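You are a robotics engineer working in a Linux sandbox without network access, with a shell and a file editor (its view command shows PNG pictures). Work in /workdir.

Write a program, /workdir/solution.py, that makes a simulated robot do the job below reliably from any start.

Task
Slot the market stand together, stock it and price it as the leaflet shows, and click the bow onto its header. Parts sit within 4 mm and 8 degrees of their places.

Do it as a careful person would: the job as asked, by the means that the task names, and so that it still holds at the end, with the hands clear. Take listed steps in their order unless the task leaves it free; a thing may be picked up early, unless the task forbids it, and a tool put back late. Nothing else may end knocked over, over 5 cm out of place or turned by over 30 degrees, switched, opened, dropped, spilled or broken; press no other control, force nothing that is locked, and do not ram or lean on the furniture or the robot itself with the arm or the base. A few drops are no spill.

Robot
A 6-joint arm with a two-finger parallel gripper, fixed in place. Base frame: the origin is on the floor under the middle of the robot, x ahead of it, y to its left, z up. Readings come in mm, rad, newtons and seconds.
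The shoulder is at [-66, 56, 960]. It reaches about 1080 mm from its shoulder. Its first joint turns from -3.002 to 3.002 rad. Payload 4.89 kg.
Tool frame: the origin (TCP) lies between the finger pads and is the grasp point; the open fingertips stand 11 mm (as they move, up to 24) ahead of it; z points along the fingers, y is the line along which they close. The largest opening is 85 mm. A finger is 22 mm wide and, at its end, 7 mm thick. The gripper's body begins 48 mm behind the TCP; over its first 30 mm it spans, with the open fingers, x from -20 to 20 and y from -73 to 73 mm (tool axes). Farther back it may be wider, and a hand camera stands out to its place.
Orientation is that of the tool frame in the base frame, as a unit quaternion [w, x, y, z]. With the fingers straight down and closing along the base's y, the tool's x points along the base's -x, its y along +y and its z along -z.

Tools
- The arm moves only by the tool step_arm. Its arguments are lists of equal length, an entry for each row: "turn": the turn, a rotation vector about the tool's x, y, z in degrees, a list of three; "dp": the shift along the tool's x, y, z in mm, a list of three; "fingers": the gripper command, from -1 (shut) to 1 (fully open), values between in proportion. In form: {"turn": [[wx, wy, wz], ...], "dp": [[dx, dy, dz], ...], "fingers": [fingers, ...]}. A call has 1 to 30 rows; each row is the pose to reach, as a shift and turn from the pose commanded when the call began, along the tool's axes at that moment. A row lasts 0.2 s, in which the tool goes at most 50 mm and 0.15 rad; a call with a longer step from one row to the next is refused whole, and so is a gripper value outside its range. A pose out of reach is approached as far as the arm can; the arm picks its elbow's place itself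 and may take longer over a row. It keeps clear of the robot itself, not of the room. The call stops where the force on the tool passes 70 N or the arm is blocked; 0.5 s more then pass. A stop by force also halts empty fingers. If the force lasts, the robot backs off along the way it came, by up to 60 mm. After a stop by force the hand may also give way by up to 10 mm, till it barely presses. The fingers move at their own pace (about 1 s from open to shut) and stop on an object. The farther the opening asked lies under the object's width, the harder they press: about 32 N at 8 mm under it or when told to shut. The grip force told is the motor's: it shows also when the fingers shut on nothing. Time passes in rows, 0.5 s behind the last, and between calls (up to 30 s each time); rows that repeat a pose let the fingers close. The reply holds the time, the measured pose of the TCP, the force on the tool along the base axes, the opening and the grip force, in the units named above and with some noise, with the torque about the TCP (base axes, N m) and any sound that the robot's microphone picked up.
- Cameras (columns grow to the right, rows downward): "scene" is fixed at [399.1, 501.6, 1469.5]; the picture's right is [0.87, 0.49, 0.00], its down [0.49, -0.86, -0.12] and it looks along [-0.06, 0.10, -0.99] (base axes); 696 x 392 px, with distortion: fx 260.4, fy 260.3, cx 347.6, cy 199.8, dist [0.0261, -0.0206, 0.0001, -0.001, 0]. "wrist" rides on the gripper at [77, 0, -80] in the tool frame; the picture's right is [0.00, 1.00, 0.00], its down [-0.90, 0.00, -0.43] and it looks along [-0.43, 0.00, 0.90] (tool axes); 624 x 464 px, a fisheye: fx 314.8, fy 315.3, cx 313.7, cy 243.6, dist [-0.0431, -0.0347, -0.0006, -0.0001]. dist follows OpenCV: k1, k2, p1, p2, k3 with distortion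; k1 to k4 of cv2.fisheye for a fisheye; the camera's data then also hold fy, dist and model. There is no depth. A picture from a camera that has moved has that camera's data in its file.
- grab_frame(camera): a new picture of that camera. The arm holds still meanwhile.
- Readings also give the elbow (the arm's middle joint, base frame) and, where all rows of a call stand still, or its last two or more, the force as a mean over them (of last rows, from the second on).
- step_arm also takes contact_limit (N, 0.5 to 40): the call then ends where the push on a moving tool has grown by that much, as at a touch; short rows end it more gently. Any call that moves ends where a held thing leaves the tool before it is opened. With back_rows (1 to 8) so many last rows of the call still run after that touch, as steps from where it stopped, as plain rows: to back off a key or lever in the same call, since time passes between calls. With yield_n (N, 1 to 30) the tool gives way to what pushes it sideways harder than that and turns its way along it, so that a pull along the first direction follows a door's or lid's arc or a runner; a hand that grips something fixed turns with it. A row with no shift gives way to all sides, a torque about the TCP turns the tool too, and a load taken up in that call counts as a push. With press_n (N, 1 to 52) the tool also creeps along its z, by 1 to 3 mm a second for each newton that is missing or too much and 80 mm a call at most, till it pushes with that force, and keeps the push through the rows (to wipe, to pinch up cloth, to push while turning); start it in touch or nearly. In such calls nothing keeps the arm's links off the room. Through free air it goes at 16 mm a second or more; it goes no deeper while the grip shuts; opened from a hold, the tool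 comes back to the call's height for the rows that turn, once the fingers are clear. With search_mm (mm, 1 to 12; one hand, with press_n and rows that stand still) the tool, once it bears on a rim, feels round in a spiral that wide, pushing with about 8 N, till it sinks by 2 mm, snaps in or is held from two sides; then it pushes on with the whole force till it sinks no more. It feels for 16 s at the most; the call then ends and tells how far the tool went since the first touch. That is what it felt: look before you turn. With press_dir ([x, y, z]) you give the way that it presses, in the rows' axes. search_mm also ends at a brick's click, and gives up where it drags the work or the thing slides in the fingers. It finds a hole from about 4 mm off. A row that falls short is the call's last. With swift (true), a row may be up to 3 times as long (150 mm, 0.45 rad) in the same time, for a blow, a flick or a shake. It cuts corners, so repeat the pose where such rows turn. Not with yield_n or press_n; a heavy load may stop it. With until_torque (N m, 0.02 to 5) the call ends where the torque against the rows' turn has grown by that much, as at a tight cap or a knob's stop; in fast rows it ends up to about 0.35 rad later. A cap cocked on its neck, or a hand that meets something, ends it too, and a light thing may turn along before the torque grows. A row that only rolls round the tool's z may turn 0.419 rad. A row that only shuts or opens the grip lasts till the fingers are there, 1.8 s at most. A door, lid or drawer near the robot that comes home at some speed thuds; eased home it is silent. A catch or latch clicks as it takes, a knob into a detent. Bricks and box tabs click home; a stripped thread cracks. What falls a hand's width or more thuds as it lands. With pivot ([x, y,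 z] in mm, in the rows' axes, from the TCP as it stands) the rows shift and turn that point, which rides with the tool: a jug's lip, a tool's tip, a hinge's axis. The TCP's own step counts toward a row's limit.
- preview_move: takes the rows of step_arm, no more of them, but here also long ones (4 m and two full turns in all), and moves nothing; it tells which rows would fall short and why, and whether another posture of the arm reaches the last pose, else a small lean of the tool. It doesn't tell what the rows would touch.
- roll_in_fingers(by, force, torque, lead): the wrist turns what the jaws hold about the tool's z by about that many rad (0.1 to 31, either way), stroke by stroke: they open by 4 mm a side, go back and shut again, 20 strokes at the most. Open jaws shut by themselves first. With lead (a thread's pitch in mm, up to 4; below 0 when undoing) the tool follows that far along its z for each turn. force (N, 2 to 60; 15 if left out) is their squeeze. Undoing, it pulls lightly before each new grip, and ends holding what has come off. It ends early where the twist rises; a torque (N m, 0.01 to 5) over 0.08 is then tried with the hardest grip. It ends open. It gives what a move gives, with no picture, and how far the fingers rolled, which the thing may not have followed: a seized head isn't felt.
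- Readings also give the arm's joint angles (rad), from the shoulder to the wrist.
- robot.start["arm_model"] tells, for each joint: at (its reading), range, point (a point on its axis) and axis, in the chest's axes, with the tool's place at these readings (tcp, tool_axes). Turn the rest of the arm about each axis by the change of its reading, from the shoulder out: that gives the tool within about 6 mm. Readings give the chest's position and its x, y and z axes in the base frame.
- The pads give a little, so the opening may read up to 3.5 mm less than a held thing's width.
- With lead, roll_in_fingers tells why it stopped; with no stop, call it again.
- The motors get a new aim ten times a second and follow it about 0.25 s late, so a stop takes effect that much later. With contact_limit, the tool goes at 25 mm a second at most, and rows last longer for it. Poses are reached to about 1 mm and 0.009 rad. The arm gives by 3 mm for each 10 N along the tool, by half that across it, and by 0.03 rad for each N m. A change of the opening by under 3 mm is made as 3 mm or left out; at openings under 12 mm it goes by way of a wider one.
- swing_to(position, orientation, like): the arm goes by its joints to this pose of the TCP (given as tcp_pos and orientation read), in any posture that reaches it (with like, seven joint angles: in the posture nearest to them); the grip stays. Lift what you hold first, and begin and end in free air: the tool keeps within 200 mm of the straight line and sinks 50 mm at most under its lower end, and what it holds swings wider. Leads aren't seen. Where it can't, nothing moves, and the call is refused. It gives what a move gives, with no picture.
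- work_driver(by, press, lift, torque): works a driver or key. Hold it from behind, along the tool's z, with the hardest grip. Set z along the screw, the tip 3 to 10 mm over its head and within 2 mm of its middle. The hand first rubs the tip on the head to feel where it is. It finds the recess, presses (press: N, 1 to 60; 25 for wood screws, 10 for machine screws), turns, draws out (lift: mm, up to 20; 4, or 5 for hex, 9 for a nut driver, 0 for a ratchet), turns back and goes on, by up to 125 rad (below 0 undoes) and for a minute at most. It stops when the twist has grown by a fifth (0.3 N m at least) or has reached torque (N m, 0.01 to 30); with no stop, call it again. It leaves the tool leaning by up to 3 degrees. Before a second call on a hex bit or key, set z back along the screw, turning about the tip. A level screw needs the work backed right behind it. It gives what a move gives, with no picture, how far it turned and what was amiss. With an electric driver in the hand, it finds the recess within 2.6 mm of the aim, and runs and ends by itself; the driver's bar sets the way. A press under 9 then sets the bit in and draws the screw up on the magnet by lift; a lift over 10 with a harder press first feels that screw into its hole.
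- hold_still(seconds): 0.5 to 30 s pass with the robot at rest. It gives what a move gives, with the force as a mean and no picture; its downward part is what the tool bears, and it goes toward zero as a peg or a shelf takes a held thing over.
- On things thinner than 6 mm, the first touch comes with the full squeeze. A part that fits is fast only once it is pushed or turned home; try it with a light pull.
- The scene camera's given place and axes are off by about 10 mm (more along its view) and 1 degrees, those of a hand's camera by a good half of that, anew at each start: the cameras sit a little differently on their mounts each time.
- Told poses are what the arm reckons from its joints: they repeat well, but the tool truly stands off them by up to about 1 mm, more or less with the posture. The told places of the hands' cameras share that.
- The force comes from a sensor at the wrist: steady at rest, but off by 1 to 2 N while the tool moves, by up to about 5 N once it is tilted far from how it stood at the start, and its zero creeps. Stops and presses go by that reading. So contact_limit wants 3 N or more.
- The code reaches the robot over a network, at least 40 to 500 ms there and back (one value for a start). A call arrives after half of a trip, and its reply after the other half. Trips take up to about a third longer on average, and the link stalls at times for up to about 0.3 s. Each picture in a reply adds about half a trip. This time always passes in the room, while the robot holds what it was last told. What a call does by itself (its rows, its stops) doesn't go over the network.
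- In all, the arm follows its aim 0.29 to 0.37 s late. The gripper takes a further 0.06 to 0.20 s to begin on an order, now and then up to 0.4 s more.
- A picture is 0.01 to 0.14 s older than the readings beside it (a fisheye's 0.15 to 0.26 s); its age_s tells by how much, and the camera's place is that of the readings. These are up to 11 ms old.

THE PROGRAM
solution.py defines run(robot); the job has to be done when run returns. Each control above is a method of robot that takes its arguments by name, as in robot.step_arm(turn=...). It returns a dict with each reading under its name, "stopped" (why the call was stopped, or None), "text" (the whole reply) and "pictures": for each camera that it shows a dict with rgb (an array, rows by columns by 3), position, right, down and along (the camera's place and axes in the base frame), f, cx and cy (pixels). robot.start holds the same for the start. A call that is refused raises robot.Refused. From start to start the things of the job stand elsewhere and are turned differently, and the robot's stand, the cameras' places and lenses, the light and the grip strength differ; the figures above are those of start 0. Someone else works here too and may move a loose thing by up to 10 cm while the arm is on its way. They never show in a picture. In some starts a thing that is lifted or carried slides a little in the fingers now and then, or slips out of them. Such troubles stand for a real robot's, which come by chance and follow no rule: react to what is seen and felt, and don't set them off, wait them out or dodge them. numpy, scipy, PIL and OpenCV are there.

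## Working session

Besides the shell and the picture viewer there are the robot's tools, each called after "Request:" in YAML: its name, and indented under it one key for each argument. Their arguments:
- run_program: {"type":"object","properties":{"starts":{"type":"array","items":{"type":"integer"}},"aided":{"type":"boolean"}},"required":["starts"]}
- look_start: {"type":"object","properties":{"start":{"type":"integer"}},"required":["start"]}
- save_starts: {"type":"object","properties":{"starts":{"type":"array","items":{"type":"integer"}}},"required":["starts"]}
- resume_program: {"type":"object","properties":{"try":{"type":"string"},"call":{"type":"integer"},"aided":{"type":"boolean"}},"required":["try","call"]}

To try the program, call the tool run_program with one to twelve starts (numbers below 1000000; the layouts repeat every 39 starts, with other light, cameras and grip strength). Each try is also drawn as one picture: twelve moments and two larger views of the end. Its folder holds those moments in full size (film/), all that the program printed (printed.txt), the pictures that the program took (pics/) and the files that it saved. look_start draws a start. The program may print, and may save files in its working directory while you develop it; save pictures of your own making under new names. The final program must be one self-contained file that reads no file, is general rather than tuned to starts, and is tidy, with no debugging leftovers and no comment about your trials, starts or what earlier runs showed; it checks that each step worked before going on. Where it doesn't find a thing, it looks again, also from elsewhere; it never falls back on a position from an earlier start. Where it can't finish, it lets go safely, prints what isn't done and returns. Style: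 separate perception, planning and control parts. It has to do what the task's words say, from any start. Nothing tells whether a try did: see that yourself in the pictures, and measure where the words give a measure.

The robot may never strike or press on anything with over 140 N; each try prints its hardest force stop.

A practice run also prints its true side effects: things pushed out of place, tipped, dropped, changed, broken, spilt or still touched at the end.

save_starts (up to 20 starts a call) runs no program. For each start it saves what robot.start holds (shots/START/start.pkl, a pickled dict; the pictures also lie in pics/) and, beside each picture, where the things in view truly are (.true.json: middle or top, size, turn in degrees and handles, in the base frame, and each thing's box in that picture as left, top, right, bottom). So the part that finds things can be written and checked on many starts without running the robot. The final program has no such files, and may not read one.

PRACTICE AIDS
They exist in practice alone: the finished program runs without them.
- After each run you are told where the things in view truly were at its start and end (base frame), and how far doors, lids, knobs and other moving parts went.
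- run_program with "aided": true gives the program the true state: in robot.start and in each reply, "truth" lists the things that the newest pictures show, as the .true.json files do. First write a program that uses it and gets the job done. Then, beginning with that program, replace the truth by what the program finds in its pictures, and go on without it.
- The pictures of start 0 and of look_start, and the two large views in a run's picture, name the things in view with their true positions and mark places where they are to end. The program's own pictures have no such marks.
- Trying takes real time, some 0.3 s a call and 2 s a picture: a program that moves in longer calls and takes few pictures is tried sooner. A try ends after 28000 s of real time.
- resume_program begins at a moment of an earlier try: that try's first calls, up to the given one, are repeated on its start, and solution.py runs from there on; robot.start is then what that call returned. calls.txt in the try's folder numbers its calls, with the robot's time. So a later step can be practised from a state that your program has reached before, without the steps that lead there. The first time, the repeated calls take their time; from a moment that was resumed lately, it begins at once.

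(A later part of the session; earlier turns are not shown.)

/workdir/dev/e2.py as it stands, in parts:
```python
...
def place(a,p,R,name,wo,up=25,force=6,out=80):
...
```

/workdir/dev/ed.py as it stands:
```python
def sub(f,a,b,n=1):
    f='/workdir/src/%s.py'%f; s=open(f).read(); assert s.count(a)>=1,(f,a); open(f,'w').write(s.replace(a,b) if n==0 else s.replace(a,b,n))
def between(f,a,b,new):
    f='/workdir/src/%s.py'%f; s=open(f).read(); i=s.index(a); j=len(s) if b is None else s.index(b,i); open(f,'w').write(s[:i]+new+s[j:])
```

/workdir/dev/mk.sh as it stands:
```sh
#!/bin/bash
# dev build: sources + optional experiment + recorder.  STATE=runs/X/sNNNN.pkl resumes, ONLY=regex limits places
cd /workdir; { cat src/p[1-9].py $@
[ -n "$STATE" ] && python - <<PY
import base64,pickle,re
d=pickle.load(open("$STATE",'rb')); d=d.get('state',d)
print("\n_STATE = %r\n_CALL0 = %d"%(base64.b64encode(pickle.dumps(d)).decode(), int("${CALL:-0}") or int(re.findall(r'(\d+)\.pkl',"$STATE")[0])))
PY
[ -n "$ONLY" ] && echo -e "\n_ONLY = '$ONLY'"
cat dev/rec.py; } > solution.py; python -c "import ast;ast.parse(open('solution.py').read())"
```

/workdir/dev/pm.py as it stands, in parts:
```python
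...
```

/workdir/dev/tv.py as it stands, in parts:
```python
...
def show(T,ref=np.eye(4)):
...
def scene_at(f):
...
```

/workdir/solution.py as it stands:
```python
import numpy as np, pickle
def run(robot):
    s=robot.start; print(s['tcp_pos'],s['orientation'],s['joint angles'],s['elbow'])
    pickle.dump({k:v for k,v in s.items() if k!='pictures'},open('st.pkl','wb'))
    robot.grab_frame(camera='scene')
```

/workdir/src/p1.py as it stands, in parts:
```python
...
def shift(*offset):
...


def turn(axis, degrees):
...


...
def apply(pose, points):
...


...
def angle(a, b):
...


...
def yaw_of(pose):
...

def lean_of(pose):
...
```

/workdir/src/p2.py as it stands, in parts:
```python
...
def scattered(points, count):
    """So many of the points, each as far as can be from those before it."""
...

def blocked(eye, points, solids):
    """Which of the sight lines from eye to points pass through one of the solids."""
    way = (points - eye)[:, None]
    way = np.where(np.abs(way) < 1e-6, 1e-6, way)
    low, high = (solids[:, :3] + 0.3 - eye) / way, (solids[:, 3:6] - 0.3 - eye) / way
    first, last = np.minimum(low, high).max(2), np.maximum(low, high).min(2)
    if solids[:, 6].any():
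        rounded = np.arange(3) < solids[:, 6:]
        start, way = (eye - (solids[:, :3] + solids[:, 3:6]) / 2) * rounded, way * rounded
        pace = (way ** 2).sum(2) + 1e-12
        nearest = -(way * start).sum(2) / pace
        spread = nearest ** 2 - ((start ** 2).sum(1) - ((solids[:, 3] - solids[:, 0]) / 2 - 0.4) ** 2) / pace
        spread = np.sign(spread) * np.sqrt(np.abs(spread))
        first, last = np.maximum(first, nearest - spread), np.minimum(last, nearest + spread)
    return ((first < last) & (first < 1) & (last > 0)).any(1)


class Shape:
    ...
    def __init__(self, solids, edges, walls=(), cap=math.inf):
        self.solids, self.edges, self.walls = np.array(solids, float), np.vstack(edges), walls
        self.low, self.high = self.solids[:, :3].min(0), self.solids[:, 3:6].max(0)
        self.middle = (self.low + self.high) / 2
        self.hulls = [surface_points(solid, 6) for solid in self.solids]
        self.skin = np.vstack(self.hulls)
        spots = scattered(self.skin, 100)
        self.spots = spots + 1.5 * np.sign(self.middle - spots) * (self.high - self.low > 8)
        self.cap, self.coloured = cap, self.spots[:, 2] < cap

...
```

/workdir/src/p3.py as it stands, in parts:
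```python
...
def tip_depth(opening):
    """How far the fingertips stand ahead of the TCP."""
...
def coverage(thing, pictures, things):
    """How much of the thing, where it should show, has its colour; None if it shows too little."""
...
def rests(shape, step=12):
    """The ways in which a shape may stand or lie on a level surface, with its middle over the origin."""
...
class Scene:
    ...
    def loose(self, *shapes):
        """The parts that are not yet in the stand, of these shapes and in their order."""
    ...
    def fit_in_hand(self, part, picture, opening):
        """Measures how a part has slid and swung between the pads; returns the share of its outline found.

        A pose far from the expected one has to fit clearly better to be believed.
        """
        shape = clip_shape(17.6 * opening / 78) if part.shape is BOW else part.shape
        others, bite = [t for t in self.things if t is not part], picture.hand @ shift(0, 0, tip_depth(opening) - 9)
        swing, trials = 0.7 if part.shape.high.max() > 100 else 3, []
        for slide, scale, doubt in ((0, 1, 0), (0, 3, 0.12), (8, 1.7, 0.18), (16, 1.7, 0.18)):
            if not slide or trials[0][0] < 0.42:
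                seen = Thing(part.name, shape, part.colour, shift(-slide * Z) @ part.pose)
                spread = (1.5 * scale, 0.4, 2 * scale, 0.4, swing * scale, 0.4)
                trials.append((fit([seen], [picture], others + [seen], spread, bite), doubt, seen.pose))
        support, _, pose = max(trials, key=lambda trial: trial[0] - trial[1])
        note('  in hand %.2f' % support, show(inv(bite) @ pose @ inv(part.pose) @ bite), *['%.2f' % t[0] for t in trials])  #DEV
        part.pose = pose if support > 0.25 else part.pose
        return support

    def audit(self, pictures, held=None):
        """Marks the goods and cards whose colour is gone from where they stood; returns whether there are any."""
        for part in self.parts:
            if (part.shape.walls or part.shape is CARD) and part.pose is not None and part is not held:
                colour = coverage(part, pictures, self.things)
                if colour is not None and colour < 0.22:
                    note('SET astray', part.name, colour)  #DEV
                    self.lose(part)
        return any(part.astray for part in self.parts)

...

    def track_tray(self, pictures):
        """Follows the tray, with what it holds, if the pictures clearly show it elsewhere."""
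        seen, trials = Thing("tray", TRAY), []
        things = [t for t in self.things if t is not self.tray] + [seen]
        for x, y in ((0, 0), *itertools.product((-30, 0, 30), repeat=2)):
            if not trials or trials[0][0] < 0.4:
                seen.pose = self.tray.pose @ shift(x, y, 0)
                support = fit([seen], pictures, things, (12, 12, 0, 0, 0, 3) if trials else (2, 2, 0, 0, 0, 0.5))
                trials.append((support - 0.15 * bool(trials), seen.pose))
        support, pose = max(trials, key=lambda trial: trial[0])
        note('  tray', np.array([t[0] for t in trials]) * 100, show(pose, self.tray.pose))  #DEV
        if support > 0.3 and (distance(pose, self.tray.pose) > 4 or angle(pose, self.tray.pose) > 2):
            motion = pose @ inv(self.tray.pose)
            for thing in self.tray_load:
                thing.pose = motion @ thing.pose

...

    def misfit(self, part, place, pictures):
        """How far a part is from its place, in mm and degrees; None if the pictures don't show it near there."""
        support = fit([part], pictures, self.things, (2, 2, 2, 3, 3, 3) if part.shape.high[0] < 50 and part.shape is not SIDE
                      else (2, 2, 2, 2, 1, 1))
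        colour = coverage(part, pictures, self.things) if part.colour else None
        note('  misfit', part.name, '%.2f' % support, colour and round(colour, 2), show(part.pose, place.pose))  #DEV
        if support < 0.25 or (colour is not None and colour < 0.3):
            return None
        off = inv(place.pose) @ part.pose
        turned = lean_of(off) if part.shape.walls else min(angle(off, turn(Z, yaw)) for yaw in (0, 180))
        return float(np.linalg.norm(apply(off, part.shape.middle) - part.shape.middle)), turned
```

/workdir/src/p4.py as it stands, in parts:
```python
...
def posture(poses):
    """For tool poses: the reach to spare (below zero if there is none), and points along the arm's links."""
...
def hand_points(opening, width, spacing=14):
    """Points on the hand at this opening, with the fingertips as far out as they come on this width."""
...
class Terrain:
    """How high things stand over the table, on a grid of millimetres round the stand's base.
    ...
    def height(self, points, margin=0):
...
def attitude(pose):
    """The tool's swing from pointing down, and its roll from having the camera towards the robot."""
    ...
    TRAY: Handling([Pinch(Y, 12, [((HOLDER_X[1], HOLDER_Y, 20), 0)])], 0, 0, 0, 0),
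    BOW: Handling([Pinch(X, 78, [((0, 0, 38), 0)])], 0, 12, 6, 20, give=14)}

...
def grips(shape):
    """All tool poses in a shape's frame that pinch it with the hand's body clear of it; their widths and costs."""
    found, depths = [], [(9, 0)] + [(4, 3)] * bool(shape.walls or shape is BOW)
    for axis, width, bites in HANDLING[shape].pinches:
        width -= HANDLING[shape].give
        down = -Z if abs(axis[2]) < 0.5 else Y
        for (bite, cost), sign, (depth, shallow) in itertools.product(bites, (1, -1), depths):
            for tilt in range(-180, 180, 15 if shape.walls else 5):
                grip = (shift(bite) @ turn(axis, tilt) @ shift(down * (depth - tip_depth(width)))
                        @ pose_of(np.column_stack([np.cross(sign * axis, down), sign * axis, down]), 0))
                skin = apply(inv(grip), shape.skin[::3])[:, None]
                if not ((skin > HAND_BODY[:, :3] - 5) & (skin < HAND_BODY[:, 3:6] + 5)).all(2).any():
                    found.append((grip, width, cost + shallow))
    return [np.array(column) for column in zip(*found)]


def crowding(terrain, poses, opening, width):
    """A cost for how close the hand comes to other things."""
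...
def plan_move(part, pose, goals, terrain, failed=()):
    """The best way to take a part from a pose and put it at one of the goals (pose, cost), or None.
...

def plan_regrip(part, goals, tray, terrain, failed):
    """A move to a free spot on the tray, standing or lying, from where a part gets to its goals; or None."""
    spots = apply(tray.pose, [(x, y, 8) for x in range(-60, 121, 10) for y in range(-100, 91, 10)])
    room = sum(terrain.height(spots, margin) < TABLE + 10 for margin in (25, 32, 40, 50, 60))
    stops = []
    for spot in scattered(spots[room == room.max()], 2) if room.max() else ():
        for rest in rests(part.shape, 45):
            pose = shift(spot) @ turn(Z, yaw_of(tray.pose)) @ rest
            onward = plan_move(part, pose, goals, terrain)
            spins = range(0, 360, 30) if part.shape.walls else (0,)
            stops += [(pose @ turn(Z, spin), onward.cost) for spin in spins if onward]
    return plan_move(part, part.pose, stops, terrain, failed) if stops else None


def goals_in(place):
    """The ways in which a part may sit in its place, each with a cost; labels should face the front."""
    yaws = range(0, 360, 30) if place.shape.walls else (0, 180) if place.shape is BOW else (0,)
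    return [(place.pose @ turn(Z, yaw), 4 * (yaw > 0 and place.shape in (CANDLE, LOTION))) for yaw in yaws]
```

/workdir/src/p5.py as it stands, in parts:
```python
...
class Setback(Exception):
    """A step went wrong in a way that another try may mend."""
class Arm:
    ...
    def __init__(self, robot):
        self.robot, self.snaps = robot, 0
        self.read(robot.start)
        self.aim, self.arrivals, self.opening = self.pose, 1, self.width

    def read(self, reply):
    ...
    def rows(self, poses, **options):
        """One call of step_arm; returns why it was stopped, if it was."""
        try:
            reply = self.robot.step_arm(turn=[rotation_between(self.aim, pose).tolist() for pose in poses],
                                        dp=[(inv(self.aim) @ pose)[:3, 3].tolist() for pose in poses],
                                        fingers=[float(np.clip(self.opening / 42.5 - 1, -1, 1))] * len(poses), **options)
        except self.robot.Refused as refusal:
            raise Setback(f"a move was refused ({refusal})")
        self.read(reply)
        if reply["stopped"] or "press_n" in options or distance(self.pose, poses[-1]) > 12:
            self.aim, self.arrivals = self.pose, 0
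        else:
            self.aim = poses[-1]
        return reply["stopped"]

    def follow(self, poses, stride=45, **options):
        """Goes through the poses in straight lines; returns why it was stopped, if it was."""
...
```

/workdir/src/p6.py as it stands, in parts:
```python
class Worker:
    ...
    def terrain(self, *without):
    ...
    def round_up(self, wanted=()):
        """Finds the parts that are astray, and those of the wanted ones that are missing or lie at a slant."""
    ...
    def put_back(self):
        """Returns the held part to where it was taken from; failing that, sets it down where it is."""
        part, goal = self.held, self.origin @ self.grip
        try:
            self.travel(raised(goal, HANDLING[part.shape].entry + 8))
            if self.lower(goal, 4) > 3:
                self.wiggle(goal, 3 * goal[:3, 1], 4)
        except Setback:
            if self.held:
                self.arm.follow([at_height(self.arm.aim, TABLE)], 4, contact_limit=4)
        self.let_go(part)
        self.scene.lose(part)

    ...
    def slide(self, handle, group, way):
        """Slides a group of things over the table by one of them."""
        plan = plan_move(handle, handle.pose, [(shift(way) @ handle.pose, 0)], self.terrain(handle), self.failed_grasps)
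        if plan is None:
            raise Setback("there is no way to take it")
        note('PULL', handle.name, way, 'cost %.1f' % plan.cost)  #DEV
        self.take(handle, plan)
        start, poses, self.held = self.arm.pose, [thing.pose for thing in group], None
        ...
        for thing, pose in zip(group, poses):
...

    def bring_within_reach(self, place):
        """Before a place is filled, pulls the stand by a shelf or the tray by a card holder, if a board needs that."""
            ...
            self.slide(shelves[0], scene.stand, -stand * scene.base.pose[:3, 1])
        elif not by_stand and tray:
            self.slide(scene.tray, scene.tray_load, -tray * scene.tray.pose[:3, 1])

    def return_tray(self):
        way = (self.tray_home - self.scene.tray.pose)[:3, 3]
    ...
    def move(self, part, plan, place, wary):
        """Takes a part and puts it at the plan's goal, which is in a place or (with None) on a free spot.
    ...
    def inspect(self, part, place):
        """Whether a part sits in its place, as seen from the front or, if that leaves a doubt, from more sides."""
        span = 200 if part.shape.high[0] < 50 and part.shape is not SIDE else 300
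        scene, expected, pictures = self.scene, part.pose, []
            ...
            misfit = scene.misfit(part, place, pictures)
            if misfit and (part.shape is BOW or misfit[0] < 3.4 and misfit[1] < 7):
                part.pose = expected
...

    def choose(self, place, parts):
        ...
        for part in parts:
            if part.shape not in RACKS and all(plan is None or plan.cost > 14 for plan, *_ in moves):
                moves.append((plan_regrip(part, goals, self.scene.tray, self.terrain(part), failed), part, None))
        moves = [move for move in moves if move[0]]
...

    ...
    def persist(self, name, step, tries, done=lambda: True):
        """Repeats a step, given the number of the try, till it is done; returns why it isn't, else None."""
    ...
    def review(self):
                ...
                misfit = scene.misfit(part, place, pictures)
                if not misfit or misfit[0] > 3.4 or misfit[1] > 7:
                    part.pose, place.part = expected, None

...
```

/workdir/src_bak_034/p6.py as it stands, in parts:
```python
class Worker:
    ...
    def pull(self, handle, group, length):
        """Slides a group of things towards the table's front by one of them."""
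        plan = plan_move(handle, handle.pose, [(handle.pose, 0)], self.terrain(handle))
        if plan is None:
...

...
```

```bash
cd /workdir && python - <<'E'
exec(open('/workdir/dev/ed.py').read())
# size, misfit
sub('p2',"self.middle = (self.low + self.high) / 2\n","self.middle, self.small = (self.low + self.high) / 2, (self.high - self.low).max() < 100\n")
between('p3',"    def misfit(self",None,'''    def misfit(self, part, place, pictures):
        """How far a part is from its place, as a share of what can be put down to its play and to the measurement.

        None if the pictures don't show it near there.
        """
        small = part.shape.small
        support = fit([part], pictures, self.things, (2, 2, 2, 3, 3, 3) if small else (2, 2, 2, 2, 1, 1))
        colour = coverage(part, pictures, self.things) if part.colour else None
        note('  misfit', part.name, '%.2f' % support, colour and round(colour, 2), show(part.pose, place.pose))  #DEV
        if support < 0.25 or (colour is not None and colour < 0.3):
            return None
        off = inv(place.pose) @ part.pose
        turned = lean_of(off) if part.shape.walls else min(angle(off, turn(Z, yaw)) for yaw in (0, 180))
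        shifted = np.linalg.norm(apply(off, part.shape.middle) - part.shape.middle)
        return max(shifted / 5, turned / 10) if small else max(shifted / 3.4, turned / 7)


''')
sub('p3',"0.7 if part.shape.high.max() > 100 else 3","3 if part.shape.small else 0.7")
sub('p6',"span = 200 if part.shape.high[0] < 50 and part.shape is not SIDE else 300","span = 200 if part.shape.small else 300")
sub('p6',"if misfit and (part.shape is BOW or misfit[0] < 3.4 and misfit[1] < 7):","if misfit is not None and (misfit < 1 or part.shape is BOW):")
sub('p6',"if not misfit or misfit[0] > 3.4 or misfit[1] > 7:","if misfit is None or misfit > 1.2:")
# leaning
sub('p5',"self.robot, self.snaps = robot, 0","self.robot, self.snaps, self.leaning = robot, 0, False")
sub('p5','''        return reply["stopped"]

''','''        leant, self.leaning = self.leaning, "leant on" in self.text
        return "the arm touched something" if self.leaning and not leant else reply["stopped"]

''')
sub('p6','''        part, goal = self.held, self.origin @ self.grip
''','''        part, goal = self.held, self.origin @ self.grip
        self.failed_grasps.append(goal)
''')
# slide
sub('p6',"plan_move(handle, handle.pose, [(shift(way) @ handle.pose, 0)],","plan_move(handle, handle.pose, [(handle.pose, 0)],")
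sub('p6','''        elif not by_stand and tray:
''','''        elif not by_stand and tray:
            for part in scene.before_tray(tray):
                self.set_aside(part)
''')
sub('p6','''    def bring_within_reach(''','''    def set_aside(self, part):
        """Takes a part that lies in the way to a free spot."""
        self.round_up([part])
        plan = part.pose is not None and plan_regrip(part, None, self.scene, self.terrain(part), self.failed_grasps)
        if not plan:
            raise Setback(f"the {part.name} is in the way")
        self.move(part, plan, None, True)

    def bring_within_reach(''')
sub('p3','''    def track_tray(''','''    def before_tray(self, reach):
        """The loose parts that lie on the table, or partly so, where the tray would sweep if pulled so far."""
        skins = {part: apply(inv(self.tray.pose) @ part.pose, part.shape.skin)
                 for part in self.loose(*PLAY) if part.pose is not None}
        return [part for part, skin in skins.items() if skin[:, 2].min() < 5 and (
            (np.abs(skin[:, 0]) < TRAY.high[0] + 5) & (skin[:, 1] < TRAY.low[1]) & (skin[:, 1] > TRAY.low[1] - reach)).any()]

    def track_tray(''')
between('p4',"def plan_regrip(","def goals_in(",'''def plan_regrip(part, goals, scene, terrain, failed):
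    """A move to a free spot on or beside the tray, from where a part gets to its goals, if it has any; or None."""
    spots = apply(scene.tray.pose, [(x, y, 8 * (x < 150)) for x in (*range(-60, 121, 10), 195) for y in range(-100, 91, 10)])
    room = sum(terrain.height(spots, margin) < spots[:, 2] + 2 for margin in (25, 32, 40, 50, 60))
    stops = []
    for spot in scattered(spots[room == room.max()], 3) if room.max() else ():
        for rest in rests(part.shape, 45):
            pose = shift(spot) @ turn(Z, yaw_of(scene.tray.pose)) @ rest
            onward = plan_move(part, pose, goals or [(pose, 0)], terrain)
            spins = range(0, 360, 30) if part.shape.walls else (0,)
            stops += [(pose @ turn(Z, spin), onward.cost + 3) for spin in spins if onward]
    return plan_move(part, part.pose, stops, terrain, failed) if stops else None


''')
sub('p6','''if part.shape not in RACKS and all(plan is None or plan.cost > 14 for plan, *_ in moves):
                moves.append((plan_regrip(part, goals, self.scene.tray, self.terrain(part), failed), part, None))''',
'''if (part.shape is BOW or part.shape not in RACKS) and all(plan is None or plan.cost > 9 for plan, *_ in moves):
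                moves.append((plan_regrip(part, goals, self.scene, self.terrain(part), failed), part, None))''')
E
cat > dev/t33.py <<'E'
exec(open('/workdir/dev/tv.py').read())
import re
# the bow's plans at its fill
note=lambda *a:None
def d(p,t): return None if p is None else 'c%.1f pick%s put%s'%(p.cost,attitude(t.pose@p.grip).round(),attitude(p.goal@p.grip).round())
for run in sys.argv[1:]:
    for l in open('runs/%s/log.txt'%run):
        m=re.match(r'FILL (bow|name strip) after call (\d+)',l)
        if not m: continue
        c=scene_at('runs/%s/s%04d.pkl'%(run,int(m[2]))); pl=c.places[-1]; t=c.parts[-1]
        if t.pose is None or lean_of(t.pose)<15: continue
        T=Terrain(c.base,c.tray,[x for x in c.things if x is not t]); t0=time.time()
        if m[1]!='bow':
            if c.before_tray(80): q=plan_regrip(t,None,c,T,[]); print(run,'aside',show(t.pose,c.tray.pose),d(q,t),q and show(q.goal,c.tray.pose))
            continue
        p=plan_move(t,t.pose,goals_in(pl),T); q=plan_regrip(t,goals_in(pl),c,T,[])
        print(run,d(p,t),'| regrip',d(q,t),q and apply(inv(c.tray.pose),q.goal[:3,3]).round(),'%.1fs'%(time.time()-t0))
E
python dev/t33.py 034_start1220 034_start1351 034_start1442 036_start1551 036_start1201 036_start1502
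```

```text
034_start1220 None | regrip c5.3 pick[-3.  4. 75.] put[ 8. -6. 40.] [-44. -85.  24.] 0.6s
034_start1351 aside [ 125.85 -121.6    15.41] [-50.99  88.88 -85.49] c4.1 pick[  2. -11. 100.] put[ 3. -9. 71.] [160.   -99.5   14.43] [-69.28  69.28 -69.28]
034_start1351 c12.5 pick[ 5.  4. 99.] put[ 80. -29.  20.] | regrip c5.8 pick[ 4. -1. 99.] put[ 0. -0. -2.] [10.  5. 22.] 0.4s
034_start1442 aside [ 132.25 -105.92   23.5 ] [88.38 57.59 41.54] c3.4 pick[-4.  7. 91.] put[ 5. -2. 18.] [ 170.6 -125.1   16. ] [ 41.77 100.84 100.84]
034_start1442 c17.0 pick[-4. 12. 91.] put[90. -8.  5.] | regrip c5.6 pick[-4.  7. 91.] put[ 4. -3. 30.] [ -4. -85.  24.] 0.5s
036_start1551 aside [ 150.5  -106.08   15.91] [84.4  20.55  6.41] c6.2 pick[ -8.   6. -35.] put[ 0. -0. 27.] [219.4 -74.9  16. ] [ 84.92 -35.18 -35.18]
036_start1551 c7.1 pick[ 17.  23. 148.] put[ 59. -13.  12.] | regrip c8.8 pick[ -8.   6. -35.] put[ 0. -0. 81.] [155.  40.  24.] 1.4s
036_start1201 aside [ 159.25 -177.3    13.85] [ 18.76 119.1  127.94] c27.5 pick[ 21.  11. -13.] put[  9. -18.  64.] [ 160.  -100.5   16. ] [69.28 69.28 69.28]
036_start1201 c14.4 pick[ -3.   5. -14.] put[ 84. -13.   9.] | regrip c7.4 pick[  2.   7. -14.] put[ 0. -0. 33.] [-44. -85.  24.] 0.8s
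```

```bash
cd /workdir && python - <<'E'
exec(open('/workdir/dev/ed.py').read())
between('p3',"    def before_tray(","    def track_tray(",'''    def before_tray(self, reach):
        """The loose parts on the table that the tray would sweep along if it were pulled so far."""
        swept = np.array(box(TRAY.low[0] - 5, TRAY.high[0] + 5, TRAY.low[1] - reach, TRAY.low[1], -5, 20))
        return [part for part in self.loose(*PLAY) if part.pose is not None and part not in self.tray_load
                and inside(apply(inv(self.tray.pose) @ part.pose, part.shape.skin), swept[None]).any()]

''')
sub('p2','''def blocked(eye''','''def inside(points, solids, margin=0):
    """Which points lie within the bounds of one of the solids."""
    return ((points[:, None] > solids[:, :3] - margin) & (points[:, None] < solids[:, 3:6] + margin)).all(2).any(1)


def blocked(eye''')
sub('p4','''                skin = apply(inv(grip), shape.skin[::3])[:, None]
                if not ((skin > HAND_BODY[:, :3] - 5) & (skin < HAND_BODY[:, 3:6] + 5)).all(2).any():
''','''                if not inside(apply(inv(grip), shape.skin[::3]), HAND_BODY, 5).any():
''')
E
cat > /tmp/a.py <<'E'
exec(open('/workdir/dev/tv.py').read())
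f=sorted(glob.glob('runs/036_start1201/s0*.pkl'))[2]; c=scene_at(f); t=c.parts[-1]; print(c.before_tray(80)[0].name)
T=Terrain(c.base,c.tray,[x for x in c.things if x is not t]); q=plan_regrip(t,None,c,T,[])
pick,put=t.pose@q.grip,q.goal@q.grip
print(q.cost,crowding(T,pick,q.opening,q.width),crowding(T,put,85,q.width),posture(pick)[0],posture(put)[0], show(t.pose,c.tray.pose), apply(inv(c.tray.pose),t.middle))
for x in c.loose(*PLAY): print(x.name,apply(inv(c.tray.pose),x.middle).round())
E
python /tmp/a.py; N=bow python dev/pm.py 036_start1201 3 5
```

```text
bow
27.479210487480366 20.5305601477864 0.0 250.32997349169176 147.45896863201017 [ 159.25 -177.3    13.85] [ 18.76 119.1  127.94] [ 165.88 -142.97   15.53]
name strip [  0. 108.  21.]
header [  0. 137.  39.]
front shelf [-603.  -36.   23.]
middle shelf [-636. -137.   23.]
back shelf [-601.   49.   23.]
yellow card [  12. -132.   32.]
green card [  68. -134.   32.]
blue card [ -45. -132.   32.]
bow [ 166. -143.   16.]
pink fizzer [ 22. -76.  30.]
blue fizzer [ 85. -77.  30.]
yellow fizzer [-40. -77.  30.]
green candle [ 84. -11.  33.]
orange candle [-40. -11.  33.]
purple candle [ 22. -11.  33.]
blue lotion [-40.  55.  44.]
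pink lotion [22. 55. 44.]
green lotion [84. 55. 44.]
```

View /workdir/view/m.png

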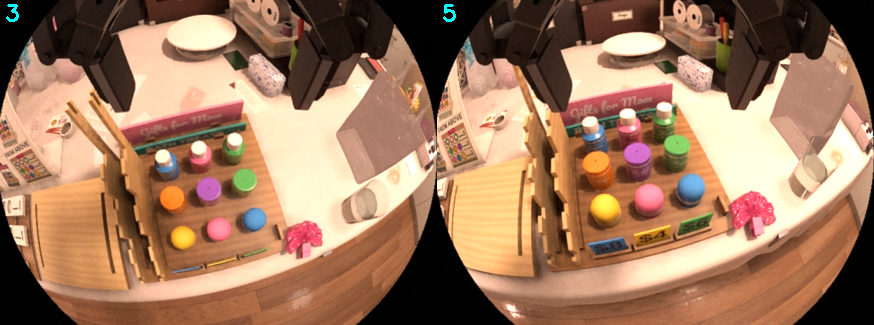

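```bash
cd /workdir && python - <<'E'
exec(open('/workdir/dev/ed.py').read())
sub('p4',"Handling([Pinch(X, 78, [((0, 0, 38), 0)])]","Handling([Pinch(X, 78, [((0, 0, 38), 0), ((0, 0, 29), 2), ((0, 0, 45), 2)])]")
E
python /tmp/a.py | head -2;  cat >> /tmp/a.py <<'E'
print(apply(inv(c.tray.pose),pick[:3,3]), apply(q.grip,[0,0,tip_depth(q.width)]))
pts=apply(pick,hand_points(85,64,5)); d=T.height(pts)-pts[:,2]; k=np.argsort(-d)[:5]; print(np.c_[apply(inv(c.tray.pose),pts[k]),d[k]])
E
python /tmp/a.py | tail -6
```

```text
bow
11.005867566956578 2.2 2.2 20.09921648991576 36.94034812766313 [ 159.25 -177.3    13.85] [ 18.76 119.1  127.94] [ 165.88 -142.97   15.53]
[ 166.13 -148.93   24.28] [ 0.   -8.97 28.22]
[[ 215.09 -148.11    1.1    -1.1 ]
 [ 214.01 -153.51    1.24   -1.24]
 [ 212.94 -158.9     1.39   -1.39]
 [ 211.44 -147.37    1.49   -1.49]
 [ 211.86 -164.29    1.53   -1.53]]
```

```bash
cd /workdir && python - <<'E'
exec(open('/workdir/dev/ed.py').read())
sub('p6',"                self.set_aside(part)\n","                self.persist(part.name, lambda _: self.set_aside(part), 2)\n")
sub('p3','Marks the goods and cards whose','Marks the goods whose')
sub('p3',"if (part.shape.walls or part.shape is CARD) and part.pose is not None and part is not held:","if part.shape.walls and part.pose is not None and part is not held:")
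sub('p3',"colour < 0.22:","colour < 0.2:")
E
dev/mk.sh
```

```text
(no output)
```

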